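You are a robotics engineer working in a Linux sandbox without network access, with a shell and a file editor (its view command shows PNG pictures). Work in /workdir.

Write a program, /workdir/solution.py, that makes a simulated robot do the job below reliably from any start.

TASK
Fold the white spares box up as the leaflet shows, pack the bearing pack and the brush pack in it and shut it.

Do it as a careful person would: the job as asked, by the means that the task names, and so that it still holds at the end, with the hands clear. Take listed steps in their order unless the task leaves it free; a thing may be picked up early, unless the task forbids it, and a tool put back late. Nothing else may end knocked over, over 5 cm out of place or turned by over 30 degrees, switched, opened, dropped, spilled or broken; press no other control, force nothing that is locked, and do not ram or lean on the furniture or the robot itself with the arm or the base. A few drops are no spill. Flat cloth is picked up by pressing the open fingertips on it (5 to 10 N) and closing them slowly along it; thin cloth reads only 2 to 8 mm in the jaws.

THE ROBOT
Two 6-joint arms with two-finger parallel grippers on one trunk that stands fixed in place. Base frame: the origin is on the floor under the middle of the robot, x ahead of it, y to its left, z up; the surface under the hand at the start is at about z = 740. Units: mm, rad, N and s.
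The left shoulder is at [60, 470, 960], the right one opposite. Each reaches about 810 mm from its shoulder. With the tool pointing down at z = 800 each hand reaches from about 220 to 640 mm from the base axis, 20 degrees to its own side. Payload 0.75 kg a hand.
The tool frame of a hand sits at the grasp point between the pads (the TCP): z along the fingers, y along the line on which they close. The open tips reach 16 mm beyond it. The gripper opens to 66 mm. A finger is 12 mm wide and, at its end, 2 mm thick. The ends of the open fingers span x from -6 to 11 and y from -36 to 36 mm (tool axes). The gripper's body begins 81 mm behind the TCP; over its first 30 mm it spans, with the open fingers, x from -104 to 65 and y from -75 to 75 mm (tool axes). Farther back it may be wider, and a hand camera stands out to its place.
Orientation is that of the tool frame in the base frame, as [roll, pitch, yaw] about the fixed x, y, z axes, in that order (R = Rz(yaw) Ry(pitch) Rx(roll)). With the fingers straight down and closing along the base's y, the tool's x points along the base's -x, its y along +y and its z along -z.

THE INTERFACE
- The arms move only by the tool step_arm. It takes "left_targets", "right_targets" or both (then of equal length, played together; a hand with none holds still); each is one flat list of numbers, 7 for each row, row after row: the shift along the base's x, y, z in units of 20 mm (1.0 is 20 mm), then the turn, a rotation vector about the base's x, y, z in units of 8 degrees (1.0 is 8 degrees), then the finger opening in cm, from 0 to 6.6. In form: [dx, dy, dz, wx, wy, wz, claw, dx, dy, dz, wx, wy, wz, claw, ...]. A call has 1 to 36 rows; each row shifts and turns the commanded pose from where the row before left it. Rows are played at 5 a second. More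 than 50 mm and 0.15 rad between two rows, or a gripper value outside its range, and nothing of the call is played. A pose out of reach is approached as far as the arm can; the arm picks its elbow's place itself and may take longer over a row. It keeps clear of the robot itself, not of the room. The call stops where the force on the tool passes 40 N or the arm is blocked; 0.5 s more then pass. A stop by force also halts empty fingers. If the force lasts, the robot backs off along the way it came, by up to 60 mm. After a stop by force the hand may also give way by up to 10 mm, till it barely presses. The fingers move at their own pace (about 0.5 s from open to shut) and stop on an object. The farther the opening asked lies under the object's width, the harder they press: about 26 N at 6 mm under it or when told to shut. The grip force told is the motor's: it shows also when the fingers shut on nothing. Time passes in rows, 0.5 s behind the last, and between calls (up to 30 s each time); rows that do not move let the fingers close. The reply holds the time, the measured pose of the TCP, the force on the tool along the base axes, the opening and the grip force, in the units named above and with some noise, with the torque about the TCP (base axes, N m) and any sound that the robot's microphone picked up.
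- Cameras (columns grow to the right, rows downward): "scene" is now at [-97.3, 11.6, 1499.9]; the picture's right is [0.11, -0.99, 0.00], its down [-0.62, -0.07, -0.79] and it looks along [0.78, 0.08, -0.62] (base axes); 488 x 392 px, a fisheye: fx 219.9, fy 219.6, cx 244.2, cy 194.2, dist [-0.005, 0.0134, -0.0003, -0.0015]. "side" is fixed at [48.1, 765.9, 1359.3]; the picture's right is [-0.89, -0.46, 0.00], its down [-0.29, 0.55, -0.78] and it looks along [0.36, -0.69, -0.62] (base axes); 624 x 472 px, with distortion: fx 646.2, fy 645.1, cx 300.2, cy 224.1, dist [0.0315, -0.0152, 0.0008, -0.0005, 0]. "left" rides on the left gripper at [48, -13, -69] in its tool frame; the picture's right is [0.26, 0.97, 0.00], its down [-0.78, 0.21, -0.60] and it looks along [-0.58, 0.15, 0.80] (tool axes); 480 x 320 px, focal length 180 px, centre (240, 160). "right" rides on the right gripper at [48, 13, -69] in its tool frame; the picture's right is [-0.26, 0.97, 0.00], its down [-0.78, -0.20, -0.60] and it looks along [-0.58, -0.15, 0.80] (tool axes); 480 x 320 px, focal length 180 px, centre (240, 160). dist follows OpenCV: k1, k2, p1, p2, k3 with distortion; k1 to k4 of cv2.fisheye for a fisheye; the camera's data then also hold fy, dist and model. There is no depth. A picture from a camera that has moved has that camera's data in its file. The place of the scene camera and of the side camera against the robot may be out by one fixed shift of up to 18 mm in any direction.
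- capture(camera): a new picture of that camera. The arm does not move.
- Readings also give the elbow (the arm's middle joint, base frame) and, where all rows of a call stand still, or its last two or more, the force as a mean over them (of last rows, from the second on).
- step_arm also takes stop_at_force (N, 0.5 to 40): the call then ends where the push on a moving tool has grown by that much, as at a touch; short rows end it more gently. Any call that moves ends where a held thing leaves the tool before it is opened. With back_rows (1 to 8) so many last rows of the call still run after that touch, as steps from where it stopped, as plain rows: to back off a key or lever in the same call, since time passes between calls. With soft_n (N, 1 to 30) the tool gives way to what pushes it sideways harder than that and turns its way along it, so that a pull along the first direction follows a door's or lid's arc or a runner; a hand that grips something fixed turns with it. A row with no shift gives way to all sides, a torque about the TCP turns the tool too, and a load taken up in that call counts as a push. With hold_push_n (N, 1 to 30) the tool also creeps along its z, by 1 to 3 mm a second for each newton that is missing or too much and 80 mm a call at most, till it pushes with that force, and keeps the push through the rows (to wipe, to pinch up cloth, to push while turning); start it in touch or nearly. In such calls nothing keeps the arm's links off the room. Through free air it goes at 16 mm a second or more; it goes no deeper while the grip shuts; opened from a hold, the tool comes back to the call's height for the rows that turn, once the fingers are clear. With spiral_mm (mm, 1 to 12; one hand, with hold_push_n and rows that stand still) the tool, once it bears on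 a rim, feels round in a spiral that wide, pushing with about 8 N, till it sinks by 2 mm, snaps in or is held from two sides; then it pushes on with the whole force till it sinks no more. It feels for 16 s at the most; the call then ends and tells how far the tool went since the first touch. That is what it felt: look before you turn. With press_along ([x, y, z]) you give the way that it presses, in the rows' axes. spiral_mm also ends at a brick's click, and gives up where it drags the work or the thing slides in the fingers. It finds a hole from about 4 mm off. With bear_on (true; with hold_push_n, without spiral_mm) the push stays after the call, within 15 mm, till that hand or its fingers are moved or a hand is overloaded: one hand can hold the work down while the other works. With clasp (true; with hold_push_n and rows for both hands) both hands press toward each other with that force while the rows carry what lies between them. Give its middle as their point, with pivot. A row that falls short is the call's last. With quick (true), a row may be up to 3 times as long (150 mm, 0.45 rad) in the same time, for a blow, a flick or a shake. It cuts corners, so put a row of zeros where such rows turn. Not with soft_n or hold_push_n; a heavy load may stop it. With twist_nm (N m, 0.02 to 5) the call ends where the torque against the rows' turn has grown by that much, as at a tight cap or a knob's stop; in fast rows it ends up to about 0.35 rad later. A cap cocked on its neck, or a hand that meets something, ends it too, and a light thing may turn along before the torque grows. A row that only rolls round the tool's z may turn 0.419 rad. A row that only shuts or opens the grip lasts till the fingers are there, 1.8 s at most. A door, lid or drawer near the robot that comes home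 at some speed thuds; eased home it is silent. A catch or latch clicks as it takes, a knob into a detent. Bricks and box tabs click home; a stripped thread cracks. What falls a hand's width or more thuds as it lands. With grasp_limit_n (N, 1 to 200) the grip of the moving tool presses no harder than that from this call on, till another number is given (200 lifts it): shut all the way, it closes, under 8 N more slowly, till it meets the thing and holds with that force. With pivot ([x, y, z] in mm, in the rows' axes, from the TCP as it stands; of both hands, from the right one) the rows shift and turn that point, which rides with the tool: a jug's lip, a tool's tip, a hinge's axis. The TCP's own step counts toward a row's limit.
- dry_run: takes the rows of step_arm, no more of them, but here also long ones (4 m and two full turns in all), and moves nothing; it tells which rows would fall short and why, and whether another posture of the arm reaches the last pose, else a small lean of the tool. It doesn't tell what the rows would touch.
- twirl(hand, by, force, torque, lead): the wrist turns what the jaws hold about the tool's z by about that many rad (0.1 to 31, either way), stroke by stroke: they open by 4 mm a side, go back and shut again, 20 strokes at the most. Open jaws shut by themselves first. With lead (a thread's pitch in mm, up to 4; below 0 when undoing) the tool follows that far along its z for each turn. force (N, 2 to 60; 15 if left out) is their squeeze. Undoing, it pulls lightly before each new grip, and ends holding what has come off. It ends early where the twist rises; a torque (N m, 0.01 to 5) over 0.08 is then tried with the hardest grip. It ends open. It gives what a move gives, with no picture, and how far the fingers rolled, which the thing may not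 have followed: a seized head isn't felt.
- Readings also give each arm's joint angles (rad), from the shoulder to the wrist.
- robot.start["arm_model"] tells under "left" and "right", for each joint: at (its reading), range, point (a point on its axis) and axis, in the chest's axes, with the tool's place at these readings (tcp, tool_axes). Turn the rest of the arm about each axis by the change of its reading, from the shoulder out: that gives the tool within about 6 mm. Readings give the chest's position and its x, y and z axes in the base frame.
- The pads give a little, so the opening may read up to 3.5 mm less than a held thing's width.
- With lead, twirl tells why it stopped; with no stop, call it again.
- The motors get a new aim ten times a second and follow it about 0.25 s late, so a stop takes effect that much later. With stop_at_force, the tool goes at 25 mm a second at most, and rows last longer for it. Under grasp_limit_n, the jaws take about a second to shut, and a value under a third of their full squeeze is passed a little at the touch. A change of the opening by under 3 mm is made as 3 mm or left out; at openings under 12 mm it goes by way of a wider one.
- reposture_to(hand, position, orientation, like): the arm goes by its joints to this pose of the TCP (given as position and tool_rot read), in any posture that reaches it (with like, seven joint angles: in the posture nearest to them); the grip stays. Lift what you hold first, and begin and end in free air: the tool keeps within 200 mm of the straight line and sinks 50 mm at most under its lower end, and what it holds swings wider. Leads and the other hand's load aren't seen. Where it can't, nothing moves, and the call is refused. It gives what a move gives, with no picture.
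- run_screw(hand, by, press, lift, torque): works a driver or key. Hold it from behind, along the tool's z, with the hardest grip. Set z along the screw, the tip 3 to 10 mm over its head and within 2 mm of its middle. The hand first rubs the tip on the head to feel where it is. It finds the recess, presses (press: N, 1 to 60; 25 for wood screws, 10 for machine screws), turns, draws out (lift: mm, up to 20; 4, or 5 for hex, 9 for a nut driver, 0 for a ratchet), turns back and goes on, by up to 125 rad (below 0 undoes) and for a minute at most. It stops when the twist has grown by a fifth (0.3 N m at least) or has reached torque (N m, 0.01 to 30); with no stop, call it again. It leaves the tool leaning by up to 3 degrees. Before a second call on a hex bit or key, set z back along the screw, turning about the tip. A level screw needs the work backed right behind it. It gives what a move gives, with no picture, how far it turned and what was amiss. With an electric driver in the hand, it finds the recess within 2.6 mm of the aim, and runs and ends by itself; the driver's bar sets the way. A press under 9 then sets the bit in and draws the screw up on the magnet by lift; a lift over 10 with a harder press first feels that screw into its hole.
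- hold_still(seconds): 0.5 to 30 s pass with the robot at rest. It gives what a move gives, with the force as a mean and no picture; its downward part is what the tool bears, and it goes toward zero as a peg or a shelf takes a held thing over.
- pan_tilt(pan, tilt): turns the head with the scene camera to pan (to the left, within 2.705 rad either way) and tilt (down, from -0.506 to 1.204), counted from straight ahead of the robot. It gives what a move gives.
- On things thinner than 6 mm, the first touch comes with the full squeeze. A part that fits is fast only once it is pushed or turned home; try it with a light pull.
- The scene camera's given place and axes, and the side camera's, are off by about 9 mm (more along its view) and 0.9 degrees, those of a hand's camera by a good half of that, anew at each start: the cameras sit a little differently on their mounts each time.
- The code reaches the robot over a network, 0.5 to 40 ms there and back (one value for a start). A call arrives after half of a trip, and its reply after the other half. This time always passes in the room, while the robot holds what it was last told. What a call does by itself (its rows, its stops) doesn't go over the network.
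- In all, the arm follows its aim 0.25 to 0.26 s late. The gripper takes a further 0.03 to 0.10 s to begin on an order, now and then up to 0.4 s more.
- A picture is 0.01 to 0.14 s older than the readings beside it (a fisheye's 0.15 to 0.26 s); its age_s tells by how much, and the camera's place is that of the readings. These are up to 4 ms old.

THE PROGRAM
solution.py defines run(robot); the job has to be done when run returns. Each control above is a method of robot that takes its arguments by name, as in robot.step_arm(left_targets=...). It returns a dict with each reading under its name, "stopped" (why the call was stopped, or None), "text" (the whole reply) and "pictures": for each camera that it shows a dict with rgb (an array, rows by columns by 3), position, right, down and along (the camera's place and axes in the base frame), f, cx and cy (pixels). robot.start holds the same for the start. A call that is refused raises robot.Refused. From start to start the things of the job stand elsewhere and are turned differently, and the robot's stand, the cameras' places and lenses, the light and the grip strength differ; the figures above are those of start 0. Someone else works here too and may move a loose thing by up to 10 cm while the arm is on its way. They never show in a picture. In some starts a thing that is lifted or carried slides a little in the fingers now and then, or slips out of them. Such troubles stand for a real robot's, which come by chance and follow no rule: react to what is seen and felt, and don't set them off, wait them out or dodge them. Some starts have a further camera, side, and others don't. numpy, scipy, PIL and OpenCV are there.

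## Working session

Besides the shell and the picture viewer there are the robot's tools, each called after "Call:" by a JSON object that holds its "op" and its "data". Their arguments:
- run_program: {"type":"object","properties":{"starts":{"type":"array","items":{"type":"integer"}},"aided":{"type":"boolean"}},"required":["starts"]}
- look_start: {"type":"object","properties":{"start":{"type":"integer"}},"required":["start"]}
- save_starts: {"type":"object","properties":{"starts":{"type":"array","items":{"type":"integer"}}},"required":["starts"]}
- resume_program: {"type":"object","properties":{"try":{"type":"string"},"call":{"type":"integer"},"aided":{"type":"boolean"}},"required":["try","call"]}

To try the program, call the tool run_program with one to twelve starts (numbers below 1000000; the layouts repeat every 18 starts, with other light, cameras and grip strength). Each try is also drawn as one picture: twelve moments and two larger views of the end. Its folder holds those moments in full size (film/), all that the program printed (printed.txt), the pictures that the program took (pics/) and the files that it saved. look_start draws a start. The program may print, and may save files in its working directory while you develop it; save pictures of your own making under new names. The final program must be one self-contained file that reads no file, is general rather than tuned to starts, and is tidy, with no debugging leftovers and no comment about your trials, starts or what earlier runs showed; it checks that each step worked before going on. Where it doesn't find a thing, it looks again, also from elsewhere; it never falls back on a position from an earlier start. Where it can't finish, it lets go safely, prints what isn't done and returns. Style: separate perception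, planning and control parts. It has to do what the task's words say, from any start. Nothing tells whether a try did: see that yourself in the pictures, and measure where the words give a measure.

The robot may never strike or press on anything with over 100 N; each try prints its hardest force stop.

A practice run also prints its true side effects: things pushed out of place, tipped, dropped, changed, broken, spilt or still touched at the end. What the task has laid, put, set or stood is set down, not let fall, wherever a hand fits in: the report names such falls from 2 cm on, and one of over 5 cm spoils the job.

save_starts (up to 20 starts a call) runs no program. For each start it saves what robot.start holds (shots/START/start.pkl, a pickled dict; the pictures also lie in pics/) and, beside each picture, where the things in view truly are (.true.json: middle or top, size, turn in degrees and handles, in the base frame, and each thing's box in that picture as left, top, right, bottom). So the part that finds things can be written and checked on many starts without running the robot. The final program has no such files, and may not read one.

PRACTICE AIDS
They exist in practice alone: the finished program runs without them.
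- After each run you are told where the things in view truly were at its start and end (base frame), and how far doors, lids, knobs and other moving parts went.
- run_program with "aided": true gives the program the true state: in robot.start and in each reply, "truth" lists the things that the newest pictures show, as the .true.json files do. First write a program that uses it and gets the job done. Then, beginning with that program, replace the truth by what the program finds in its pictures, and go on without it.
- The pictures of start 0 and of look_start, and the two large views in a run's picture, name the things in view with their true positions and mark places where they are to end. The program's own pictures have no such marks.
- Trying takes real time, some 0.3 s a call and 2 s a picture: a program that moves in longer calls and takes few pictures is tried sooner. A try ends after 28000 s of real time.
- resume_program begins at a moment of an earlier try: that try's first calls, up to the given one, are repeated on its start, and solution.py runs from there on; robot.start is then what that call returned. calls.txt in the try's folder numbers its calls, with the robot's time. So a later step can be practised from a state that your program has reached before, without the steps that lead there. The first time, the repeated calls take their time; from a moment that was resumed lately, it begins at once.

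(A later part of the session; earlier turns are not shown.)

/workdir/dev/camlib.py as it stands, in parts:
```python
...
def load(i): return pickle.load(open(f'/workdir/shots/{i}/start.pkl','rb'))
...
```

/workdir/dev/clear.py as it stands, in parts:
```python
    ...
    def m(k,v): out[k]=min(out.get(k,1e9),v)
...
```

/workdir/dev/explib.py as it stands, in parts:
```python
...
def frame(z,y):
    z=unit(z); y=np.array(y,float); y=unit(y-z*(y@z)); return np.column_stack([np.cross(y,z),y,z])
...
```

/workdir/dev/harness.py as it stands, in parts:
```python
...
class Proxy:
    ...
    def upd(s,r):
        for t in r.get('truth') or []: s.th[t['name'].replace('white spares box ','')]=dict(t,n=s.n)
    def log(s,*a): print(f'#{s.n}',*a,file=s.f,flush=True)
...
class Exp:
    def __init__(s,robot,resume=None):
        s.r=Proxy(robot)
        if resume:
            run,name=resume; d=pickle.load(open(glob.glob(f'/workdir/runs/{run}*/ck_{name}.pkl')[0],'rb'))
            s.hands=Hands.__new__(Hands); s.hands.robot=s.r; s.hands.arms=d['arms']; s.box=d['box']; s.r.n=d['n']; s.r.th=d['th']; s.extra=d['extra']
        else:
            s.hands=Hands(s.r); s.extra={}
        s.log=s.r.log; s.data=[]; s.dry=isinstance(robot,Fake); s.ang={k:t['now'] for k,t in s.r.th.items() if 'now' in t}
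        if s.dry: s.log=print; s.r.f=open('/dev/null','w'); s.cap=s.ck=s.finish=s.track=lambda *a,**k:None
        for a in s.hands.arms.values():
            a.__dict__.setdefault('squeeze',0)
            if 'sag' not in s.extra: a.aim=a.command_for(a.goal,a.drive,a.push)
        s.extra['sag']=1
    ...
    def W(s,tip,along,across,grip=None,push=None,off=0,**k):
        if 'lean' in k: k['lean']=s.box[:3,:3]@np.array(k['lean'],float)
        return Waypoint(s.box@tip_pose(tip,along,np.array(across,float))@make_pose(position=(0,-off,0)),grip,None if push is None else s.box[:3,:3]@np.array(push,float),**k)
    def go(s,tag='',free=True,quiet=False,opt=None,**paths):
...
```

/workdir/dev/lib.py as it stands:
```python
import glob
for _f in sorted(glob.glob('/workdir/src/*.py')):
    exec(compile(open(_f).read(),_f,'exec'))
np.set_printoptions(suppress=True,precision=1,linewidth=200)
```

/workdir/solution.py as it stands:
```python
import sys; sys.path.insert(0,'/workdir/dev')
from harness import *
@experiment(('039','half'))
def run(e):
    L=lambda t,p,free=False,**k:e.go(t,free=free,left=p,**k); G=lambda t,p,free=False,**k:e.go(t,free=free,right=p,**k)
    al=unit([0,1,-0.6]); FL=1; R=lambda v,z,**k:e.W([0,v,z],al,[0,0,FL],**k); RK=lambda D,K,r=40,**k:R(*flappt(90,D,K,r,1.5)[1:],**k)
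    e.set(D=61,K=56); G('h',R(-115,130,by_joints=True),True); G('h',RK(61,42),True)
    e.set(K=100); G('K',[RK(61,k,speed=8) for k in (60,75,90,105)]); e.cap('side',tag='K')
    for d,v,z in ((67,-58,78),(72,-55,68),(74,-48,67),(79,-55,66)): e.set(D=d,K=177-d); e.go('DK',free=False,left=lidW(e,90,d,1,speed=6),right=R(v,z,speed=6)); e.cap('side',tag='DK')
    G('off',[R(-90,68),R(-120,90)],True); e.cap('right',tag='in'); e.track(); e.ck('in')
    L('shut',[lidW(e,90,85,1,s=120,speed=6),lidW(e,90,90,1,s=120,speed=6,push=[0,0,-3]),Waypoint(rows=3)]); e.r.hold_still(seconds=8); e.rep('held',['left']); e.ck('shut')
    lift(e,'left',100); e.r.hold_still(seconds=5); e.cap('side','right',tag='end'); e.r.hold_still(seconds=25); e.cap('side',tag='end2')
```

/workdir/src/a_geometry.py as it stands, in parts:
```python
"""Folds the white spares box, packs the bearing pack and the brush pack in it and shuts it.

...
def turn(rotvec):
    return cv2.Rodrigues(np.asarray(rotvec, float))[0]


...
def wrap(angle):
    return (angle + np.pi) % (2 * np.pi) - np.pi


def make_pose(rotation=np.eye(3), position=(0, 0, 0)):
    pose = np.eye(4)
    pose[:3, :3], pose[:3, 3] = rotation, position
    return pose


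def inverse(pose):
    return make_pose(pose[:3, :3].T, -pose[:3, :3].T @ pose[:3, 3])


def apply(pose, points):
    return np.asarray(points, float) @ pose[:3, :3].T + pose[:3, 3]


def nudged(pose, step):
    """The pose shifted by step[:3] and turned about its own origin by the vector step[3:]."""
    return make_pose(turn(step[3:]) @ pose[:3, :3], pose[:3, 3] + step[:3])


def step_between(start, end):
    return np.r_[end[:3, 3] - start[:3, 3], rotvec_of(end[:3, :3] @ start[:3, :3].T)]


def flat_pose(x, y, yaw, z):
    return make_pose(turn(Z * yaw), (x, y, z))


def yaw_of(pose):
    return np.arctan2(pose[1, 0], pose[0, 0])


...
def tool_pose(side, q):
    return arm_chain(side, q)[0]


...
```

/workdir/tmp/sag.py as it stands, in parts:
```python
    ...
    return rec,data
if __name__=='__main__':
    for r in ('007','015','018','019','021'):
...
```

```bash
cd /workdir && python3 - <<'EOF'
import pickle,glob,cv2,numpy as np
ims=[]
for run in ('029','024','021'):
    pics=pickle.load(open(glob.glob(f'runs/{run}*')[0]+'/pics.pkl','rb'))
    sel=[(t,c,r) for t,c,r in pics if c in('left','right')]
    for t,c,r in sel[-2:]:
        im=r['pictures'][c]['rgb'][...,::-1].copy(); cv2.putText(im,f'{run} {t} {c}',(3,14),0,0.5,(0,255,255),1); ims.append(im)
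cv2.imwrite('tmp/m.png',np.vstack([np.hstack(ims[:3]),np.hstack(ims[3:])]))
EOF
```

```text
(no output)
```

View /workdir/tmp/m.png

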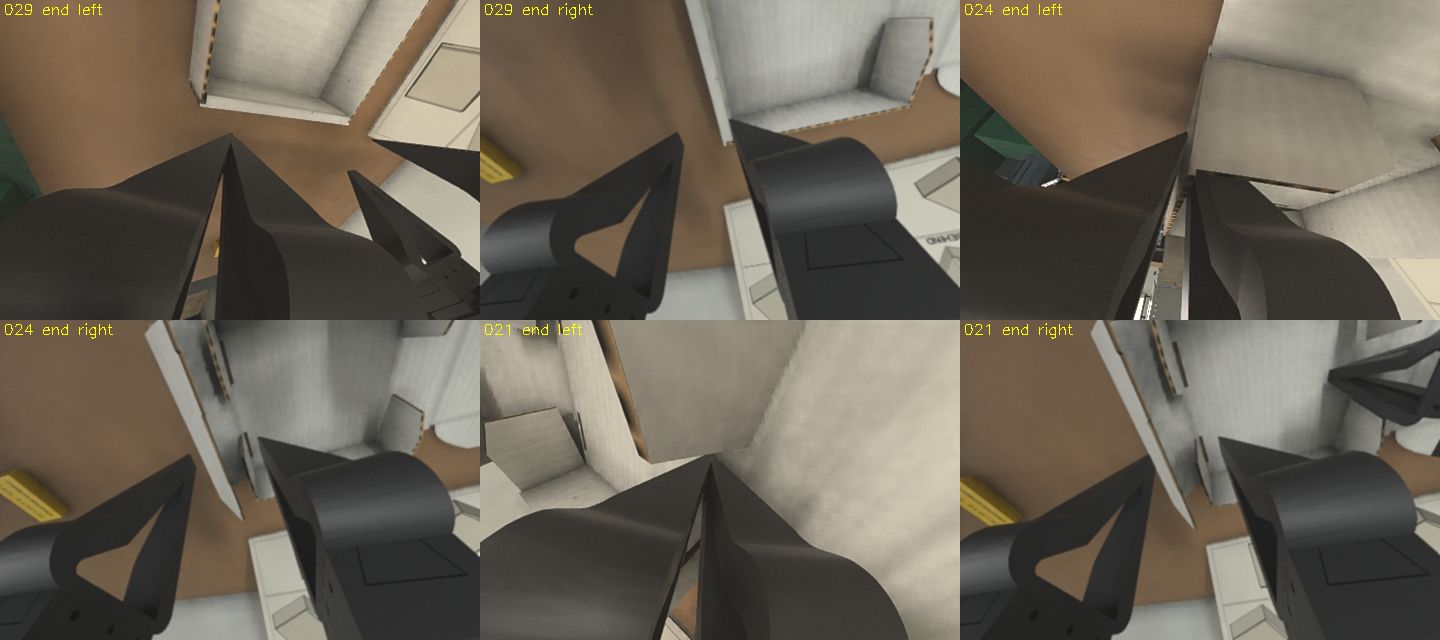

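```bash
cd /workdir && mkdir -p old && cp -r src old/src_v1 && cp dev/harness.py dev/clear.py old/ && tail -n +3 runs/018_start7/solution.py && cat > src/a_model.py <<'EOF'


# ------------------------------------------------------------------------------------------------
# Models of the box, the packs and the hands
# ------------------------------------------------------------------------------------------------

TABLE_Z, BOARD = 740.0, 2.9
PACK_SIZES = {"bearing pack": np.array([100.0, 48.0, 17.0]), "brush pack": np.array([84.0, 42.0, 17.0])}


def mirrored(half):
    return half + [(-x, y) for x, y in half[::-1]]


class Panel:
    """One panel of the blank: its outline when flat, and the crease that joins it to its parent."""

    def __init__(self, parent, hinge, outward, outline, flip=(1, 1)):
        self.parent = parent
        self.hinge = np.r_[np.multiply(hinge, flip), BOARD / 2]
        self.outward = np.r_[np.multiply(outward, flip), 0.0]
        self.axis = np.cross(self.outward, Z)
        self.outline = np.multiply(outline, flip, dtype=float)[::flip[0] * flip[1]]
        self.depth = ((self.outline - self.hinge[:2]) @ self.outward[:2]).max()
        self.sides = np.roll(self.outline, -1, 0) - self.outline
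        self.normals = np.c_[self.sides[:, 1], -self.sides[:, 0]] / np.linalg.norm(self.sides, axis=1)[:, None]
        self.limits = (self.outline * self.normals).sum(1)

    def outside(self, points):
        """How far points of the flat blank lie outside the panel; negative inside."""
        return (points[..., :2] @ self.normals.T - self.limits).max(-1)


def blank_panels():
    """All panels, parents first. Outlines are convex and run counter-clockwise."""
    panels = {"floor": Panel(None, (0, 0), (1, 0), mirrored([(81.5, -81.6), (81.5, 81.6)]))}
    for name, hinge, outward, parent, half in (
            ("front wall", -81.6, -1, "floor", [(83, -136.7), (83, -81.6)]),
            ("wall top", -136.7, -1, "front wall", [(79.5, -143.4), (79.5, -136.7)]),
            ("inner wall", -143.4, -1, "wall top", [(76.5, -198), (79.5, -143.4)]),
            ("back wall", 81.6, 1, "floor", [(82, 81.6), (82, 136.5)]),
            ("lid", 136.5, 1, "back wall", [(77, 136.5), (77, 290)]),
            ("lid flap", 290, 1, "lid", [(73.5, 290), (61.5, 338)])):
        panels[name] = Panel(parent, (0, hinge), (0, outward), mirrored(half))
    for side, x in (("left", -1), ("right", 1)):
        panels[f"{side} side"] = Panel(
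            "floor", (81.5, 0), (1, 0), [(81.5, -79.5), (137.5, -79.5), (137.5, 79.5), (81.5, 79.5)], (x, 1))
        panels[f"{side} lid wing"] = Panel(
            "lid", (77, 214), (1, 0),
            [(77, 143), (90, 149), (100, 158), (112, 175), (124.5, 196), (124.5, 266), (77, 285)], (x, 1))
        panels[f"{side} tab"] = Panel(
            "inner wall", (44, -198), (0, -1), [(29, -201.5), (60, -201.5), (62, -198), (27, -198)], (x, 1))
        for end, y in (("front", -1), ("back", 1)):
            panels[f"{side} {end} ear"] = Panel(
                f"{side} side", (110, 78.3), (0, 1),
                [(85, 78.3), (135.5, 78.3), (135.5, 119), (125.5, 139), (85, 139)], (x, y))
    return panels


PANELS = blank_panels()


def lineage(name):
    """The panel and all panels between it and the floor."""
    return [name] + lineage(PANELS[name].parent) if name else []


def panel_poses(angles):
    """For each panel, the motion in the box frame that takes it from flat to these fold angles."""
    poses = {None: np.eye(4)}
    for name, panel in PANELS.items():
        poses[name] = poses[panel.parent]
        if angles.get(name):
            rotation = turn(panel.axis * np.radians(angles[name]))
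            poses[name] = poses[name] @ make_pose(rotation, panel.hinge - rotation @ panel.hinge)
    return poses


class Rim:
    """Points along a panel's outline, with their outward normals and whether the board is cut there."""

    def __init__(self, name, spacing=6.0):
        panel, points, normals = PANELS[name], [], []
        for start, side, normal in zip(panel.outline, panel.sides, panel.normals):
            length = np.linalg.norm(side)
            if length > 8:
                shares = np.linspace(3, length - 3, max(2, int(length / spacing))) / length
                points += [np.r_[start + share * side, 0] for share in shares]
                normals += [np.r_[normal, 0]] * len(shares)
        self.points, self.normals = np.array(points), np.array(normals)
        beyond = self.points + 1.5 * self.normals
        self.cut = np.all([other.outside(beyond) > 0 for other in PANELS.values()], axis=0)


RIMS = {name: Rim(name) for name in PANELS}


class Box:
    """Where the box stands and how far each of its creases is folded."""

    def __init__(self, pose, angles=()):
        self.pose, self.angles = pose, dict.fromkeys(PANELS, 0.0)
        self.angles.update(angles)

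    def folded(self, angles):
        return Box(self.pose, {**self.angles, **angles})

    def corners(self):
        """Each panel's corners in the base frame."""
        poses = panel_poses(self.angles)
        return [apply(self.pose @ poses[name], np.c_[panel.outline, np.full(len(panel.outline), BOARD)])
                for name, panel in PANELS.items()]


def cuboid_corners(size):
    """The corners of a cuboid that stands centred on the origin."""
    return np.array(list(itertools.product((-0.5, 0.5), (-0.5, 0.5), (0, 1)))) * size


def hand_blocks(side, opening):
    """Blocks that enclose a hand, as (low corner, high corner) in the tool frame."""
    camera = -13 if side == "left" else 13
    blocks = [((-20, -77, 90), (28, 77, 116)), ((20, camera - 14, 83), (64, camera + 14, 112)),
              ((-42, -24, 100), (24, 24, 152)), ((-118, -26, 114), (-42, 26, 156)),
              ((-32, -32, 152), (32, 32, 235))]
    for low, high in ((0, 8), (8, 18), (18, 32), (32, 50), (50, 90)):
        middle = (low + high) / 2
        wide, inner, outer = 6 + 0.33 * middle, opening / 2 + 0.085 * middle, opening / 2 + 2 + min(middle / 2, 25)
        blocks += [((-wide, inner, low), (wide, outer, high)), ((-wide, -outer, low), (wide, -inner, high))]
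    return np.sort(np.array(blocks, float) * [1, 1, -1] + [0, 0, TIP_REACH], axis=1)


def outside_blocks(blocks, points):
    """The distance from each point to the nearest block; negative inside."""
    beyond = np.maximum(blocks[:, 0] - points[..., None, :], points[..., None, :] - blocks[:, 1])
    return (np.linalg.norm(np.maximum(beyond, 0), axis=-1) + np.minimum(beyond.max(-1), 0)).min(-1)


def block_points(blocks):
    shares = np.array(list(itertools.product((0, 0.5, 1), repeat=3)))
    return (blocks[:, None, 0] + shares * (blocks[:, None, 1] - blocks[:, None, 0])).reshape(-1, 3)
EOF
cat > src/b_perception.py <<'EOF'


# ------------------------------------------------------------------------------------------------
# Perception: cameras and colours
# ------------------------------------------------------------------------------------------------

CAMERA_MOUNTS = {
    "left": make_pose(Rotation.from_matrix(np.array(
        [[0.2559, 0.9667, 0.0], [-0.7759, 0.2055, -0.5965], [-0.5767, 0.1526, 0.8026]]).T).as_matrix(),
        (47.9, -12.6, -70.2)),
    "right": make_pose(Rotation.from_matrix(np.array(
        [[-0.2559, 0.9667, 0.0], [-0.7759, -0.2055, -0.5965], [-0.5767, -0.1526, 0.8026]]).T).as_matrix(),
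        (47.8, 12.7, -68.8))}
# Joint offsets, the camera's shift and turn on its mount, and a shift of the whole arm.
CALIBRATION_SPREAD = np.array([0.03] * 3 + [0.08] * 3 + [6.0] * 3 + [0.008] * 3 + [2.0] * 3)


def true_tool_pose(side, q, calibration):
    pose = tool_pose(side, q + calibration[:6])
    pose[:3, 3] += calibration[12:15]
    return pose


def true_camera_pose(side, q, calibration):
    return true_tool_pose(side, q, calibration) @ nudged(CAMERA_MOUNTS[side], calibration[6:12])


class View:
    """A white-balanced picture with its lens and its camera's pose."""

    def __init__(self, picture, pose=None):
        axes = np.array([picture["right"], picture["down"], picture["along"]], float).T
        self.pose = make_pose(Rotation.from_matrix(axes).as_matrix(), picture["position"]) if pose is None else pose
        self.focal = np.array([picture["f"], picture.get("fy", picture["f"])])
        self.centre = np.array([picture["cx"], picture["cy"]])
        self.fisheye = picture["dist"] if picture.get("model") == "fisheye" else None
        self.image = cv2.GaussianBlur(picture["rgb"].astype(np.float32), (0, 0), 0.7)
        brightness = self.image.sum(2)
        self.image /= np.maximum(np.median(self.image[brightness >= np.percentile(brightness, 96)], 0), 1)

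    def balance_on(self, box):
        """Takes the white from the brighter half of the board, where the picture shows it."""
        middles = [(corners + corners.mean(0)) / 2 for corners in box.corners()]
        colours = self.colours(self.project(np.vstack(middles)))
        colours = colours[is_board(colours)]
        if len(colours) >= 12:
            self.image /= np.median(colours[colours.sum(1) >= np.median(colours.sum(1))], 0)

    def project(self, points):
        local = apply(inverse(self.pose), points)
        plane, depth = local[..., :2], local[..., 2:]
        if self.fisheye is None:
            return plane / np.where(depth > 5, depth, np.nan) * self.focal + self.centre
        radius = np.linalg.norm(plane, axis=-1, keepdims=True) + 1e-9
        angle = np.arctan2(radius, depth)
        bent = angle * np.polyval([*self.fisheye[::-1], 1], angle ** 2)
        return plane / radius * bent * self.focal + self.centre

    def colours(self, pixels):
        """The colours at these pixels; NaN outside the picture."""
        pixels = np.nan_to_num(pixels, nan=-9.0)
        return np.stack([map_coordinates(self.image[..., k], [pixels[..., 1], pixels[..., 0]],
                                         order=1, cval=np.nan) for k in range(3)], -1)

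    def top_view(self, xs, ys):
        """The picture laid onto the table's plane; rows run along x and columns along y."""
        grid = np.stack([*np.meshgrid(xs, ys, indexing="ij"), np.full((len(xs), len(ys)), TABLE_Z)], -1)
        return np.nan_to_num(self.colours(self.project(grid)))

    def onto_table(self, points):
        """The places on the table that these points hide."""
        eye = self.pose[:3, 3]
        drop = np.maximum(eye[2] - points[:, 2:], 20)
        return eye[:2] + (points[:, :2] - eye[:2]) * (eye[2] - TABLE_Z) / drop


def is_board(colours):
    red, blue = colours[..., 0], colours[..., 2]
    return (red < 1.22 * blue) & (blue < 1.25 * red) & (blue > 0.36)


def is_table(colours):
    red, green, blue = np.moveaxis(colours, -1, 0)
    return (red > 1.3 * blue) & (red > 1.08 * green) & (red > 0.2) & (blue > 0.35 * red)


def is_pack(name, colours):
    red, green, blue = np.moveaxis(colours, -1, 0)
    if name == "bearing pack":
        return (blue > 1.35 * red) & (blue > 1.15 * green) & (blue > 0.2)
    return (green > 1.75 * blue) & (green > 0.74 * red) & (red > green) & (green > 0.25)


# ------------------------------------------------------------------------------------------------
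# Perception: the box's place and folds from its edges
# ------------------------------------------------------------------------------------------------

def find_box(view, box, yaws):
    """Searches the table for a box folded like this one; gives it and its match (1 at best)."""
    cell, half = 4.0, 100
    xs, ys = np.arange(-250, 1150, cell), np.arange(-850, 950, cell)
    top = view.top_view(xs, ys)
    contrast = is_board(top).astype(np.float32) - is_table(top)
    best = (-1.0, box)
    for yaw in yaws:
        turned = Box(flat_pose(*box.pose[:2, 3], yaw, box.pose[2, 3]), box.angles)
        shapes = [view.onto_table(corners) for corners in turned.corners()]
        middle = (np.vstack(shapes).min(0) + np.vstack(shapes).max(0)) / 2
        inside = np.zeros((2 * half + 1,) * 2, np.uint8)
        for shape in shapes:
            cv2.fillConvexPoly(inside, np.int32(((shape - middle)[:, ::-1] / cell + half) * 16), 1, shift=4)
        inner = inside - cv2.erode(inside, np.ones((13, 13), np.uint8))
        rim = cv2.dilate(inside, np.ones((9, 9), np.uint8)) - inside
        score = cv2.matchTemplate(contrast, np.float32(inner / inner.sum() - rim / rim.sum()) / 2, cv2.TM_CCORR)
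        row, column = np.unravel_index(score.argmax(), score.shape)
        if score[row, column] > best[0]:
            turned.pose[:2, 3] += np.array([xs[row + half], ys[column + half]]) - middle
            best = (float(score[row, column]), turned)
    return best[1], best[0]


def first_hits(poses, eye, points):
    """Where the rays from the eye through points first meet the board (1 at the point), in the box frame."""
    first = np.full(len(points), np.inf)
    for name, panel in PANELS.items():
        to_flat = inverse(poses[name])
        origin = apply(to_flat, eye)
        rays = apply(to_flat, points) - origin
        for level in (0.0, BOARD):
            share = (level - origin[2]) / (rays[:, 2] + 1e-9)
            hit = (share > 0) & (panel.outside(origin + share[:, None] * rays) < 0)
            first = np.where(hit, np.minimum(first, share), first)
    return first


class Edges:
    """The places where a view should show a white face end, and where it does within reach pixels."""

    def __init__(self, view, box, reach, names=PANELS):
        poses = panel_poses(box.angles)
        eye = apply(inverse(box.pose), view.pose[:3, 3])
        parts = []
        for name in names:
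            rim, pose = RIMS[name], poses[name]
            upper = apply(inverse(pose), eye)[2] > BOARD / 2
            parts.append((apply(pose, rim.points + Z * BOARD * upper), rim.normals @ pose[:3, :3].T,
                          np.tile(pose[:3, 2], (len(rim.cut), 1)), rim.cut, np.full(len(rim.cut), name)))
        points, outward, face, cut, owners = map(np.concatenate, zip(*parts))
        along = np.cross(face, outward)
        away = np.cross(along, points - eye)
        away *= (np.sign((away * outward).sum(1)) / np.linalg.norm(away, axis=1))[:, None]
        distance = np.linalg.norm(points - eye, axis=1)
        pixel = distance / view.focal[0]
        hits = first_hits(poses, eye, np.vstack([points + k * pixel[:, None] * away for k in (0, -2, 2.5)]))
        at, inside, beyond = hits.reshape(3, -1)
        cut_width = cut * BOARD * ((eye - points) * outward).sum(1) / distance / pixel
        shown = (np.minimum(at, inside) > 1 - 12 / distance) & np.isfinite(inside)
        self.lined = (cut_width > 1.2) & np.isfinite(beyond)
        keep = shown & (self.lined | np.isinf(beyond))
        self.lined, self.owners, self.points, self.away = (v[keep] for v in (self.lined, owners, points, away))
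        self.poses, self.eye = poses, eye
        pixels, ahead, aside = (view.project(apply(box.pose, self.points + step))
                                for step in (0, along[keep], self.away))
        normal = (ahead - pixels)[:, ::-1] * [-1, 1]
        normal /= np.linalg.norm(normal, axis=1)[:, None]
        gain = ((aside - pixels) * normal).sum(1)
        self.pixels, self.normal, self.gain = pixels, normal * np.sign(gain)[:, None], np.abs(gain)
        self.search(view, reach)

    def search(self, view, reach):
        """Finds the strongest drop from white to table or cut edge along each normal."""
        offsets = np.arange(-reach - 4.5, reach + 4.6, 0.5)
        profile = view.colours(self.pixels[:, None] + offsets[:, None] * self.normal[:, None])
        white = np.nan_to_num(profile[..., 2] - 0.5 * profile[..., 0])
        board, table = is_board(profile), is_table(profile)
        fall = white[:, 7:-9] - white[:, 9:-7]
        fits = board[:, 3:-13] & (table[:, 14:-2] | table[:, 16:] | self.lined[:, None] & board[:, 16:])
        strength = (fall * fits)[:, 1:-1]
        peak = (strength * np.exp(-0.5 * (offsets[9:-9] / reach) ** 2)).argmax(1)
        before, top, after = (fall[np.arange(len(peak)), peak + k] for k in range(3))
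        between = np.clip((before - after) / (before - 2 * top + after - 1e-6), -2, 2)
        self.shift = offsets[9:-9][peak] + 0.25 * between
        self.found = strength.max(1, initial=0) > 0.025
        middle = len(offsets) // 2
        self.clear = (board | table)[:, [middle - 6, middle + 8]].all(1)

    @property
    def agreeing(self):
        return self.found & (np.abs(self.shift) < 1.5)

    @property
    def opposing(self):
        return self.clear & ~self.agreeing & ~self.lined

    def slopes(self, names):
        """Pixels along the normals per unit of the box's x, y, yaw, these folds and the camera's pose."""
        columns = [self.away[:, 0], self.away[:, 1], np.cross(self.points, self.away)[:, 2]]
        for name in names:
            pose, panel = self.poses[name], PANELS[name]
            moved = np.isin(self.owners, [other for other in PANELS if name in lineage(other)])
            swing = np.cross(self.points - apply(pose, panel.hinge), self.away) @ (pose[:3, :3] @ panel.axis)
            columns.append(moved * np.radians(swing))
        camera = -np.c_[self.away, np.cross(self.points - self.eye, self.away)]
        return np.c_[np.column_stack(columns), camera] * self.gain[:, None]


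class Fit:
    """The box and the views' cameras, moved till the model's edges lie on those in the pictures.

    The spreads tell how far the box's place, each named fold and the cameras may be off.
    The views' poses are changed in place.
    """

    def __init__(self, views, box, place_spread, fold_spreads, camera_spread):
        self.box, self.names = box, list(fold_spreads)
        self.shared = 3 + len(self.names)
        self.spreads = np.r_[place_spread, place_spread, place_spread / 200, list(fold_spreads.values()),
                             np.tile(camera_spread * np.array([1, 1, 1, 0.004, 0.004, 0.004]), len(views))]
        self.change = np.zeros(len(self.spreads))
        widest = max(place_spread, camera_spread, *fold_spreads.values())
        for reach in (36, 26, 18, 12, 8, 5, 3, 3):
            if reach <= max(2.5 * widest, 5):
                self.improve(views, reach)
        self.edges = [Edges(view, self.box, 3) for view in views]
        self.agreeing = sum(edges.agreeing.sum() for edges in self.edges)
        self.opposing = sum(edges.opposing.sum() for edges in self.edges)

    @property
    def good(self):
        return self.agreeing >= 30 and self.opposing < 0.4 * self.agreeing

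    def improve(self, views, reach):
        slopes, shifts = [], []
        for index, view in enumerate(views):
            edges = Edges(view, self.box, reach)
            own = edges.slopes(self.names)[edges.found]
            rows = np.zeros((len(own), len(self.spreads)))
            rows[:, :self.shared] = own[:, :-6]
            rows[:, self.shared + 6 * index:][:, :6] = own[:, -6:]
            slopes.append(rows * self.spreads)
            shifts.append(edges.shift[edges.found])
        slopes, shifts = np.vstack(slopes), np.concatenate(shifts)
        step = np.zeros(len(self.spreads))
        for scale in np.geomspace(reach / 2, max(0.6, reach / 6), 5):
            weighted = slopes.T / (1 + ((shifts - slopes @ step) / scale) ** 2) / max(1, scale) ** 2
            self.information = weighted @ slopes + np.eye(len(step))
            step = np.linalg.solve(self.information, weighted @ shifts - self.change)
        self.change += step
        step = step * self.spreads
        for view, nudge in zip(views, step[self.shared:].reshape(-1, 6)):
            view.pose = self.box.pose @ nudged(inverse(self.box.pose) @ view.pose, nudge)
        self.box = Box(self.box.pose @ flat_pose(*step[:3], 0), self.box.angles)
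        for name, more in zip(self.names, step[3:]):
            self.box.angles[name] += more

    def doubt(self, name):
        """The standard error of a fitted fold, in degrees."""
        index = 3 + self.names.index(name)
        return np.sqrt(np.linalg.inv(self.information)[index, index]) * self.spreads[index]

    def camera_information(self):
        return (self.information / np.outer(self.spreads, self.spreads))[-6:, -6:]


def best_fold(views, box, name, angles):
    """Of these angles, the one at which the panel and what hangs on it fit the views best."""
    family = [other for other in PANELS if name in lineage(other)]

    def score(angle):
        edges = [Edges(view, box.folded({name: angle}), 3, family) for view in views]
        return sum((e.found * np.exp(-(e.shift / 2) ** 2)).sum() - (e.clear & ~e.found & ~e.lined).sum()
                   for e in edges)

    return max(angles, key=score)


def calibrate(sightings, box, calibrations):
    """Fits both arms' calibrations and the box's pose to (side, joints, camera pose, information)."""
    count = len(CALIBRATION_SPREAD)
    wobble = np.diag(np.array([0.5] * 3 + [0.003] * 3) ** 2)
    weights = [np.linalg.cholesky(np.linalg.inv(0.5 * np.linalg.inv(information) + wobble)).T
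               for *_, information in sightings]

    def unpack(values):
        arms = {side: values[4 + k * count:4 + (k + 1) * count] * CALIBRATION_SPREAD
                for k, side in enumerate(SIDES)}
        return flat_pose(values[0], values[1], values[2] / 200, values[3]), arms

    def misses(values):
        pose, arms = unpack(values)
        to_box = inverse(pose)
        seen = [weight @ step_between(camera, to_box @ true_camera_pose(side, q, arms[side]))
                for (side, q, camera, _), weight in zip(sightings, weights)]
        return np.concatenate([*seen, values[4:], (values[:2] - box[:2, 3]) / 15, [(values[3] - TABLE_Z) / 2]])

    start = np.concatenate([[box[0, 3], box[1, 3], yaw_of(box) * 200, box[2, 3]],
                            *(calibrations[side] / CALIBRATION_SPREAD for side in SIDES)])
    fit = least_squares(misses, start, loss="soft_l1", f_scale=2.0, max_nfev=12, x_scale="jac")
    return *unpack(fit.x), np.linalg.norm(fit.fun[:6 * len(sightings)].reshape(-1, 6), axis=1)


# ------------------------------------------------------------------------------------------------
# Perception: the packs and the table
# ------------------------------------------------------------------------------------------------

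def shape_moments(polygon):
    """The middle, the direction of the long axis and the area of a polygon's convex hull."""
    moments = cv2.moments(cv2.convexHull(np.float32(polygon)))
    area = max(moments["m00"], 1e-6)
    axis = np.arctan2(2 * moments["mu11"], moments["mu20"] - moments["mu02"]) / 2
    return np.array([moments["m10"], moments["m01"]]) / area, axis, area


def find_pack(view, name, low, high, cell, level=TABLE_Z):
    """The pose of a pack that lies at level between two corners of the table; None if it isn't seen."""
    xs, ys = np.arange(low[0], high[0], cell), np.arange(low[1], high[1], cell)
    mask = np.uint8(is_pack(name, view.top_view(xs, ys)))
    mask = cv2.morphologyEx(mask, cv2.MORPH_CLOSE, np.ones((int(12 / cell) | 1,) * 2, np.uint8))
    mask = cv2.morphologyEx(mask, cv2.MORPH_OPEN, np.ones((int(6 / cell) | 1,) * 2, np.uint8))
    best = (0.45, None)
    for contour in cv2.findContours(mask, cv2.RETR_EXTERNAL, cv2.CHAIN_APPROX_SIMPLE)[0]:
        middle, axis, area = shape_moments(contour[:, 0, ::-1] * cell + [xs[0], ys[0]])
        place, yaw = middle, axis
        for _ in range(3):
            corners = apply(flat_pose(*place, yaw, level), cuboid_corners(PACK_SIZES[name]))
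            drawn_middle, drawn_axis, drawn_area = shape_moments(view.onto_table(corners))
            place, yaw = place + 0.9 * (middle - drawn_middle), yaw + wrap(2 * (axis - drawn_axis)) / 2
        likeness = min(area / drawn_area, drawn_area / area)
        if likeness > best[0]:
            best = (likeness, flat_pose(*place, wrap(2 * yaw) / 2, level))
    return best[1]


class Table:
    """The free part of the table: x from its front edge to what stands at the back, y from its right edge."""

    def __init__(self, view, blank):
        cell = 4.0
        xs, ys = np.arange(180, 900, cell), np.arange(-700, 400, cell)
        top = view.top_view(xs, ys)
        bare = is_table(top)
        front = bare[:, (ys > -400) & (ys < 300)].mean(1)
        self.near = xs[np.argmax(np.minimum(front[:-3], front[3:]) > 0.2)]
        right = bare[(xs > self.near + 20) & (xs < self.near + 250)].mean(0)
        self.right = ys[np.argmax(np.minimum(right[:-5], right[5:]) > 0.4)]
        other = np.uint8(~bare & (top.min(2) > 0.5))
        for corners in blank.corners():
            outline = np.int32((corners[:, 1::-1] - [ys[0], xs[0]]) / cell)
            cv2.fillConvexPoly(other, outline, 0)
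            cv2.polylines(other, [outline], True, 0, 7)
        other = cv2.morphologyEx(other, cv2.MORPH_OPEN, np.ones((5, 5), np.uint8))
        rows, columns = np.nonzero(other[:, ys > -300] & (xs > self.near + 250)[:, None])
        self.ys, self.far = ys[ys > -300], np.full((ys > -300).sum(), xs[-1])
        np.minimum.at(self.far, columns, xs[rows])

    def room_behind(self, points):
        """How far these points lie in front of what stands at the back of the table."""
        return (np.interp(points[:, 1], self.ys, self.far) - points[:, 0]).min()
EOF
cat > dev/t_track.py <<'EOF'
from lib import *
import pickle,glob,time,sys
def draw(v,f,k=0):
    im=np.clip(v.image[...,::-1]*200,0,255).astype(np.uint8); im=cv2.resize(im,None,fx=2,fy=2); e=f.edges[k]
    for p,a,o,l in zip(e.pixels,e.agreeing,e.opposing,e.lined):
        if np.isfinite(p).all(): cv2.circle(im,tuple(np.int32(p*2+0.5)),2,((255,255,0) if l else (0,255,0)) if a else (0,0,255) if o else (255,0,255),-1)
    return im
if __name__=='__main__':
    ims=[]
    for run in sys.argv[1:]:
        pics=pickle.load(open(glob.glob(f'/workdir/runs/{run}*')[0]+'/pics.pkl','rb'))
        for t,c,r in pics:
            if c not in SIDES or 'dev' not in r: continue
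            d=r['dev']; v=View(r['pictures'][c],true_camera_pose(c,d['q'][c],d['cal'][c]))
            ang={x['name'].replace('white spares box ',''):x['now'] for tt,cc,rr in pics if abs(rr['n']-r['n'])<=2 for x in rr['truth'] if 'now' in x}
            b=Box(d['box'],ang); v.balance_on(b); t0=time.time()
            f=Fit([v],b,6,{k:3 for k,a in ang.items() if a>5},1)
            print(run,t,c,'%.2fs'%(time.time()-t0),f.agreeing,f.opposing,step_between(b.pose,f.box.pose)*[1,1,1,57,57,57],{k:(round(ang[k]),round(f.box.angles[k]),round(f.doubt(k),1)) for k in f.names if f.doubt(k)<2})
            ims.append(draw(v,f))
    ims=ims[-4:]
    while len(ims)%2: ims.append(ims[0]*0)
    cv2.imwrite('/workdir/tmp/m.png',np.vstack([np.hstack(ims[i:i+2]) for i in range(0,len(ims),2)]))
EOF
cd dev && python3 t_track.py 026 029
```

```text
@experiment(('015','flat'))
def run(e):
    for n in 'LR':
        pinch_roll(e,'left',SH(e,n)[0]); lift(e,'left',70); e.track()
    park(e,'left')
    hold(e,'right',[0,-65,0],[0.1,0.8,-1],[0,1,0]); e.track()
    over(e,'L'); e.track(); over(e,'R')
    lift(e,'right'); park(e,'right'); e.track()
    carry(e,'left',400,15,0); e.cap('side',tag='sides')
    e.ck('sides')
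    hold(e,'left',[0,112,0],[0.1,-0.5,-1],[0,1,0])
    ear(e,'right',-1,-1); e.cap('side',tag='LF'); ear(e,'right',1,-1); e.cap('side','right',tag='RF')
    lift(e,'left'); park(e,'left')
    hold(e,'right',[0,-112,0],[0.1,0.5,-1],[0,1,0]); e.track()
    ear(e,'left',-1,1); ear(e,'left',1,1); lift(e,'right'); e.cap('side','left',tag='ears'); e.track()
    e.ck('ears')
026 k left 0.06s 11 57 [ 0.1 -1.4  0.   0.   0.   0.1] {'left back ear': (84, 84, np.float64(1.9)), 'left side': (90, 88, np.float64(0.7)), 'right back ear': (89, 89, np.float64(2.0))}
026 end left 0.06s 10 26 [ 0.  -1.7  0.   0.   0.   0. ] {'left back ear': (84, 84, np.float64(1.9)), 'left side': (90, 89, np.float64(0.7)), 'right back ear': (89, 90, np.float64(2.0))}
026 end right 0.06s 74 9 [ 1.2 -0.6  0.   0.   0.  -0.2] {'front wall': (52, 51, np.float64(1.3)), 'right back ear': (89, 89, np.float64(0.9)), 'right side': (80, 80, np.float64(1.2))}
029 k left 0.06s 7 59 [-5.1 -5.   0.   0.   0.  -0.7] {}
029 end left 0.06s 47 20 [ 4.8  4.6  0.   0.   0.  -0.4] {'left side': (90, 88, np.float64(1.4)), 'right side': (89, 89, np.float64(1.8))}
029 end right 0.06s 52 15 [ 4.3  6.   0.   0.   0.  -1. ] {'front wall': (90, 88, np.float64(1.2)), 'right side': (89, 90, np.float64(0.9)), 'right back ear': (89, 89, np.float64(1.0))}
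```

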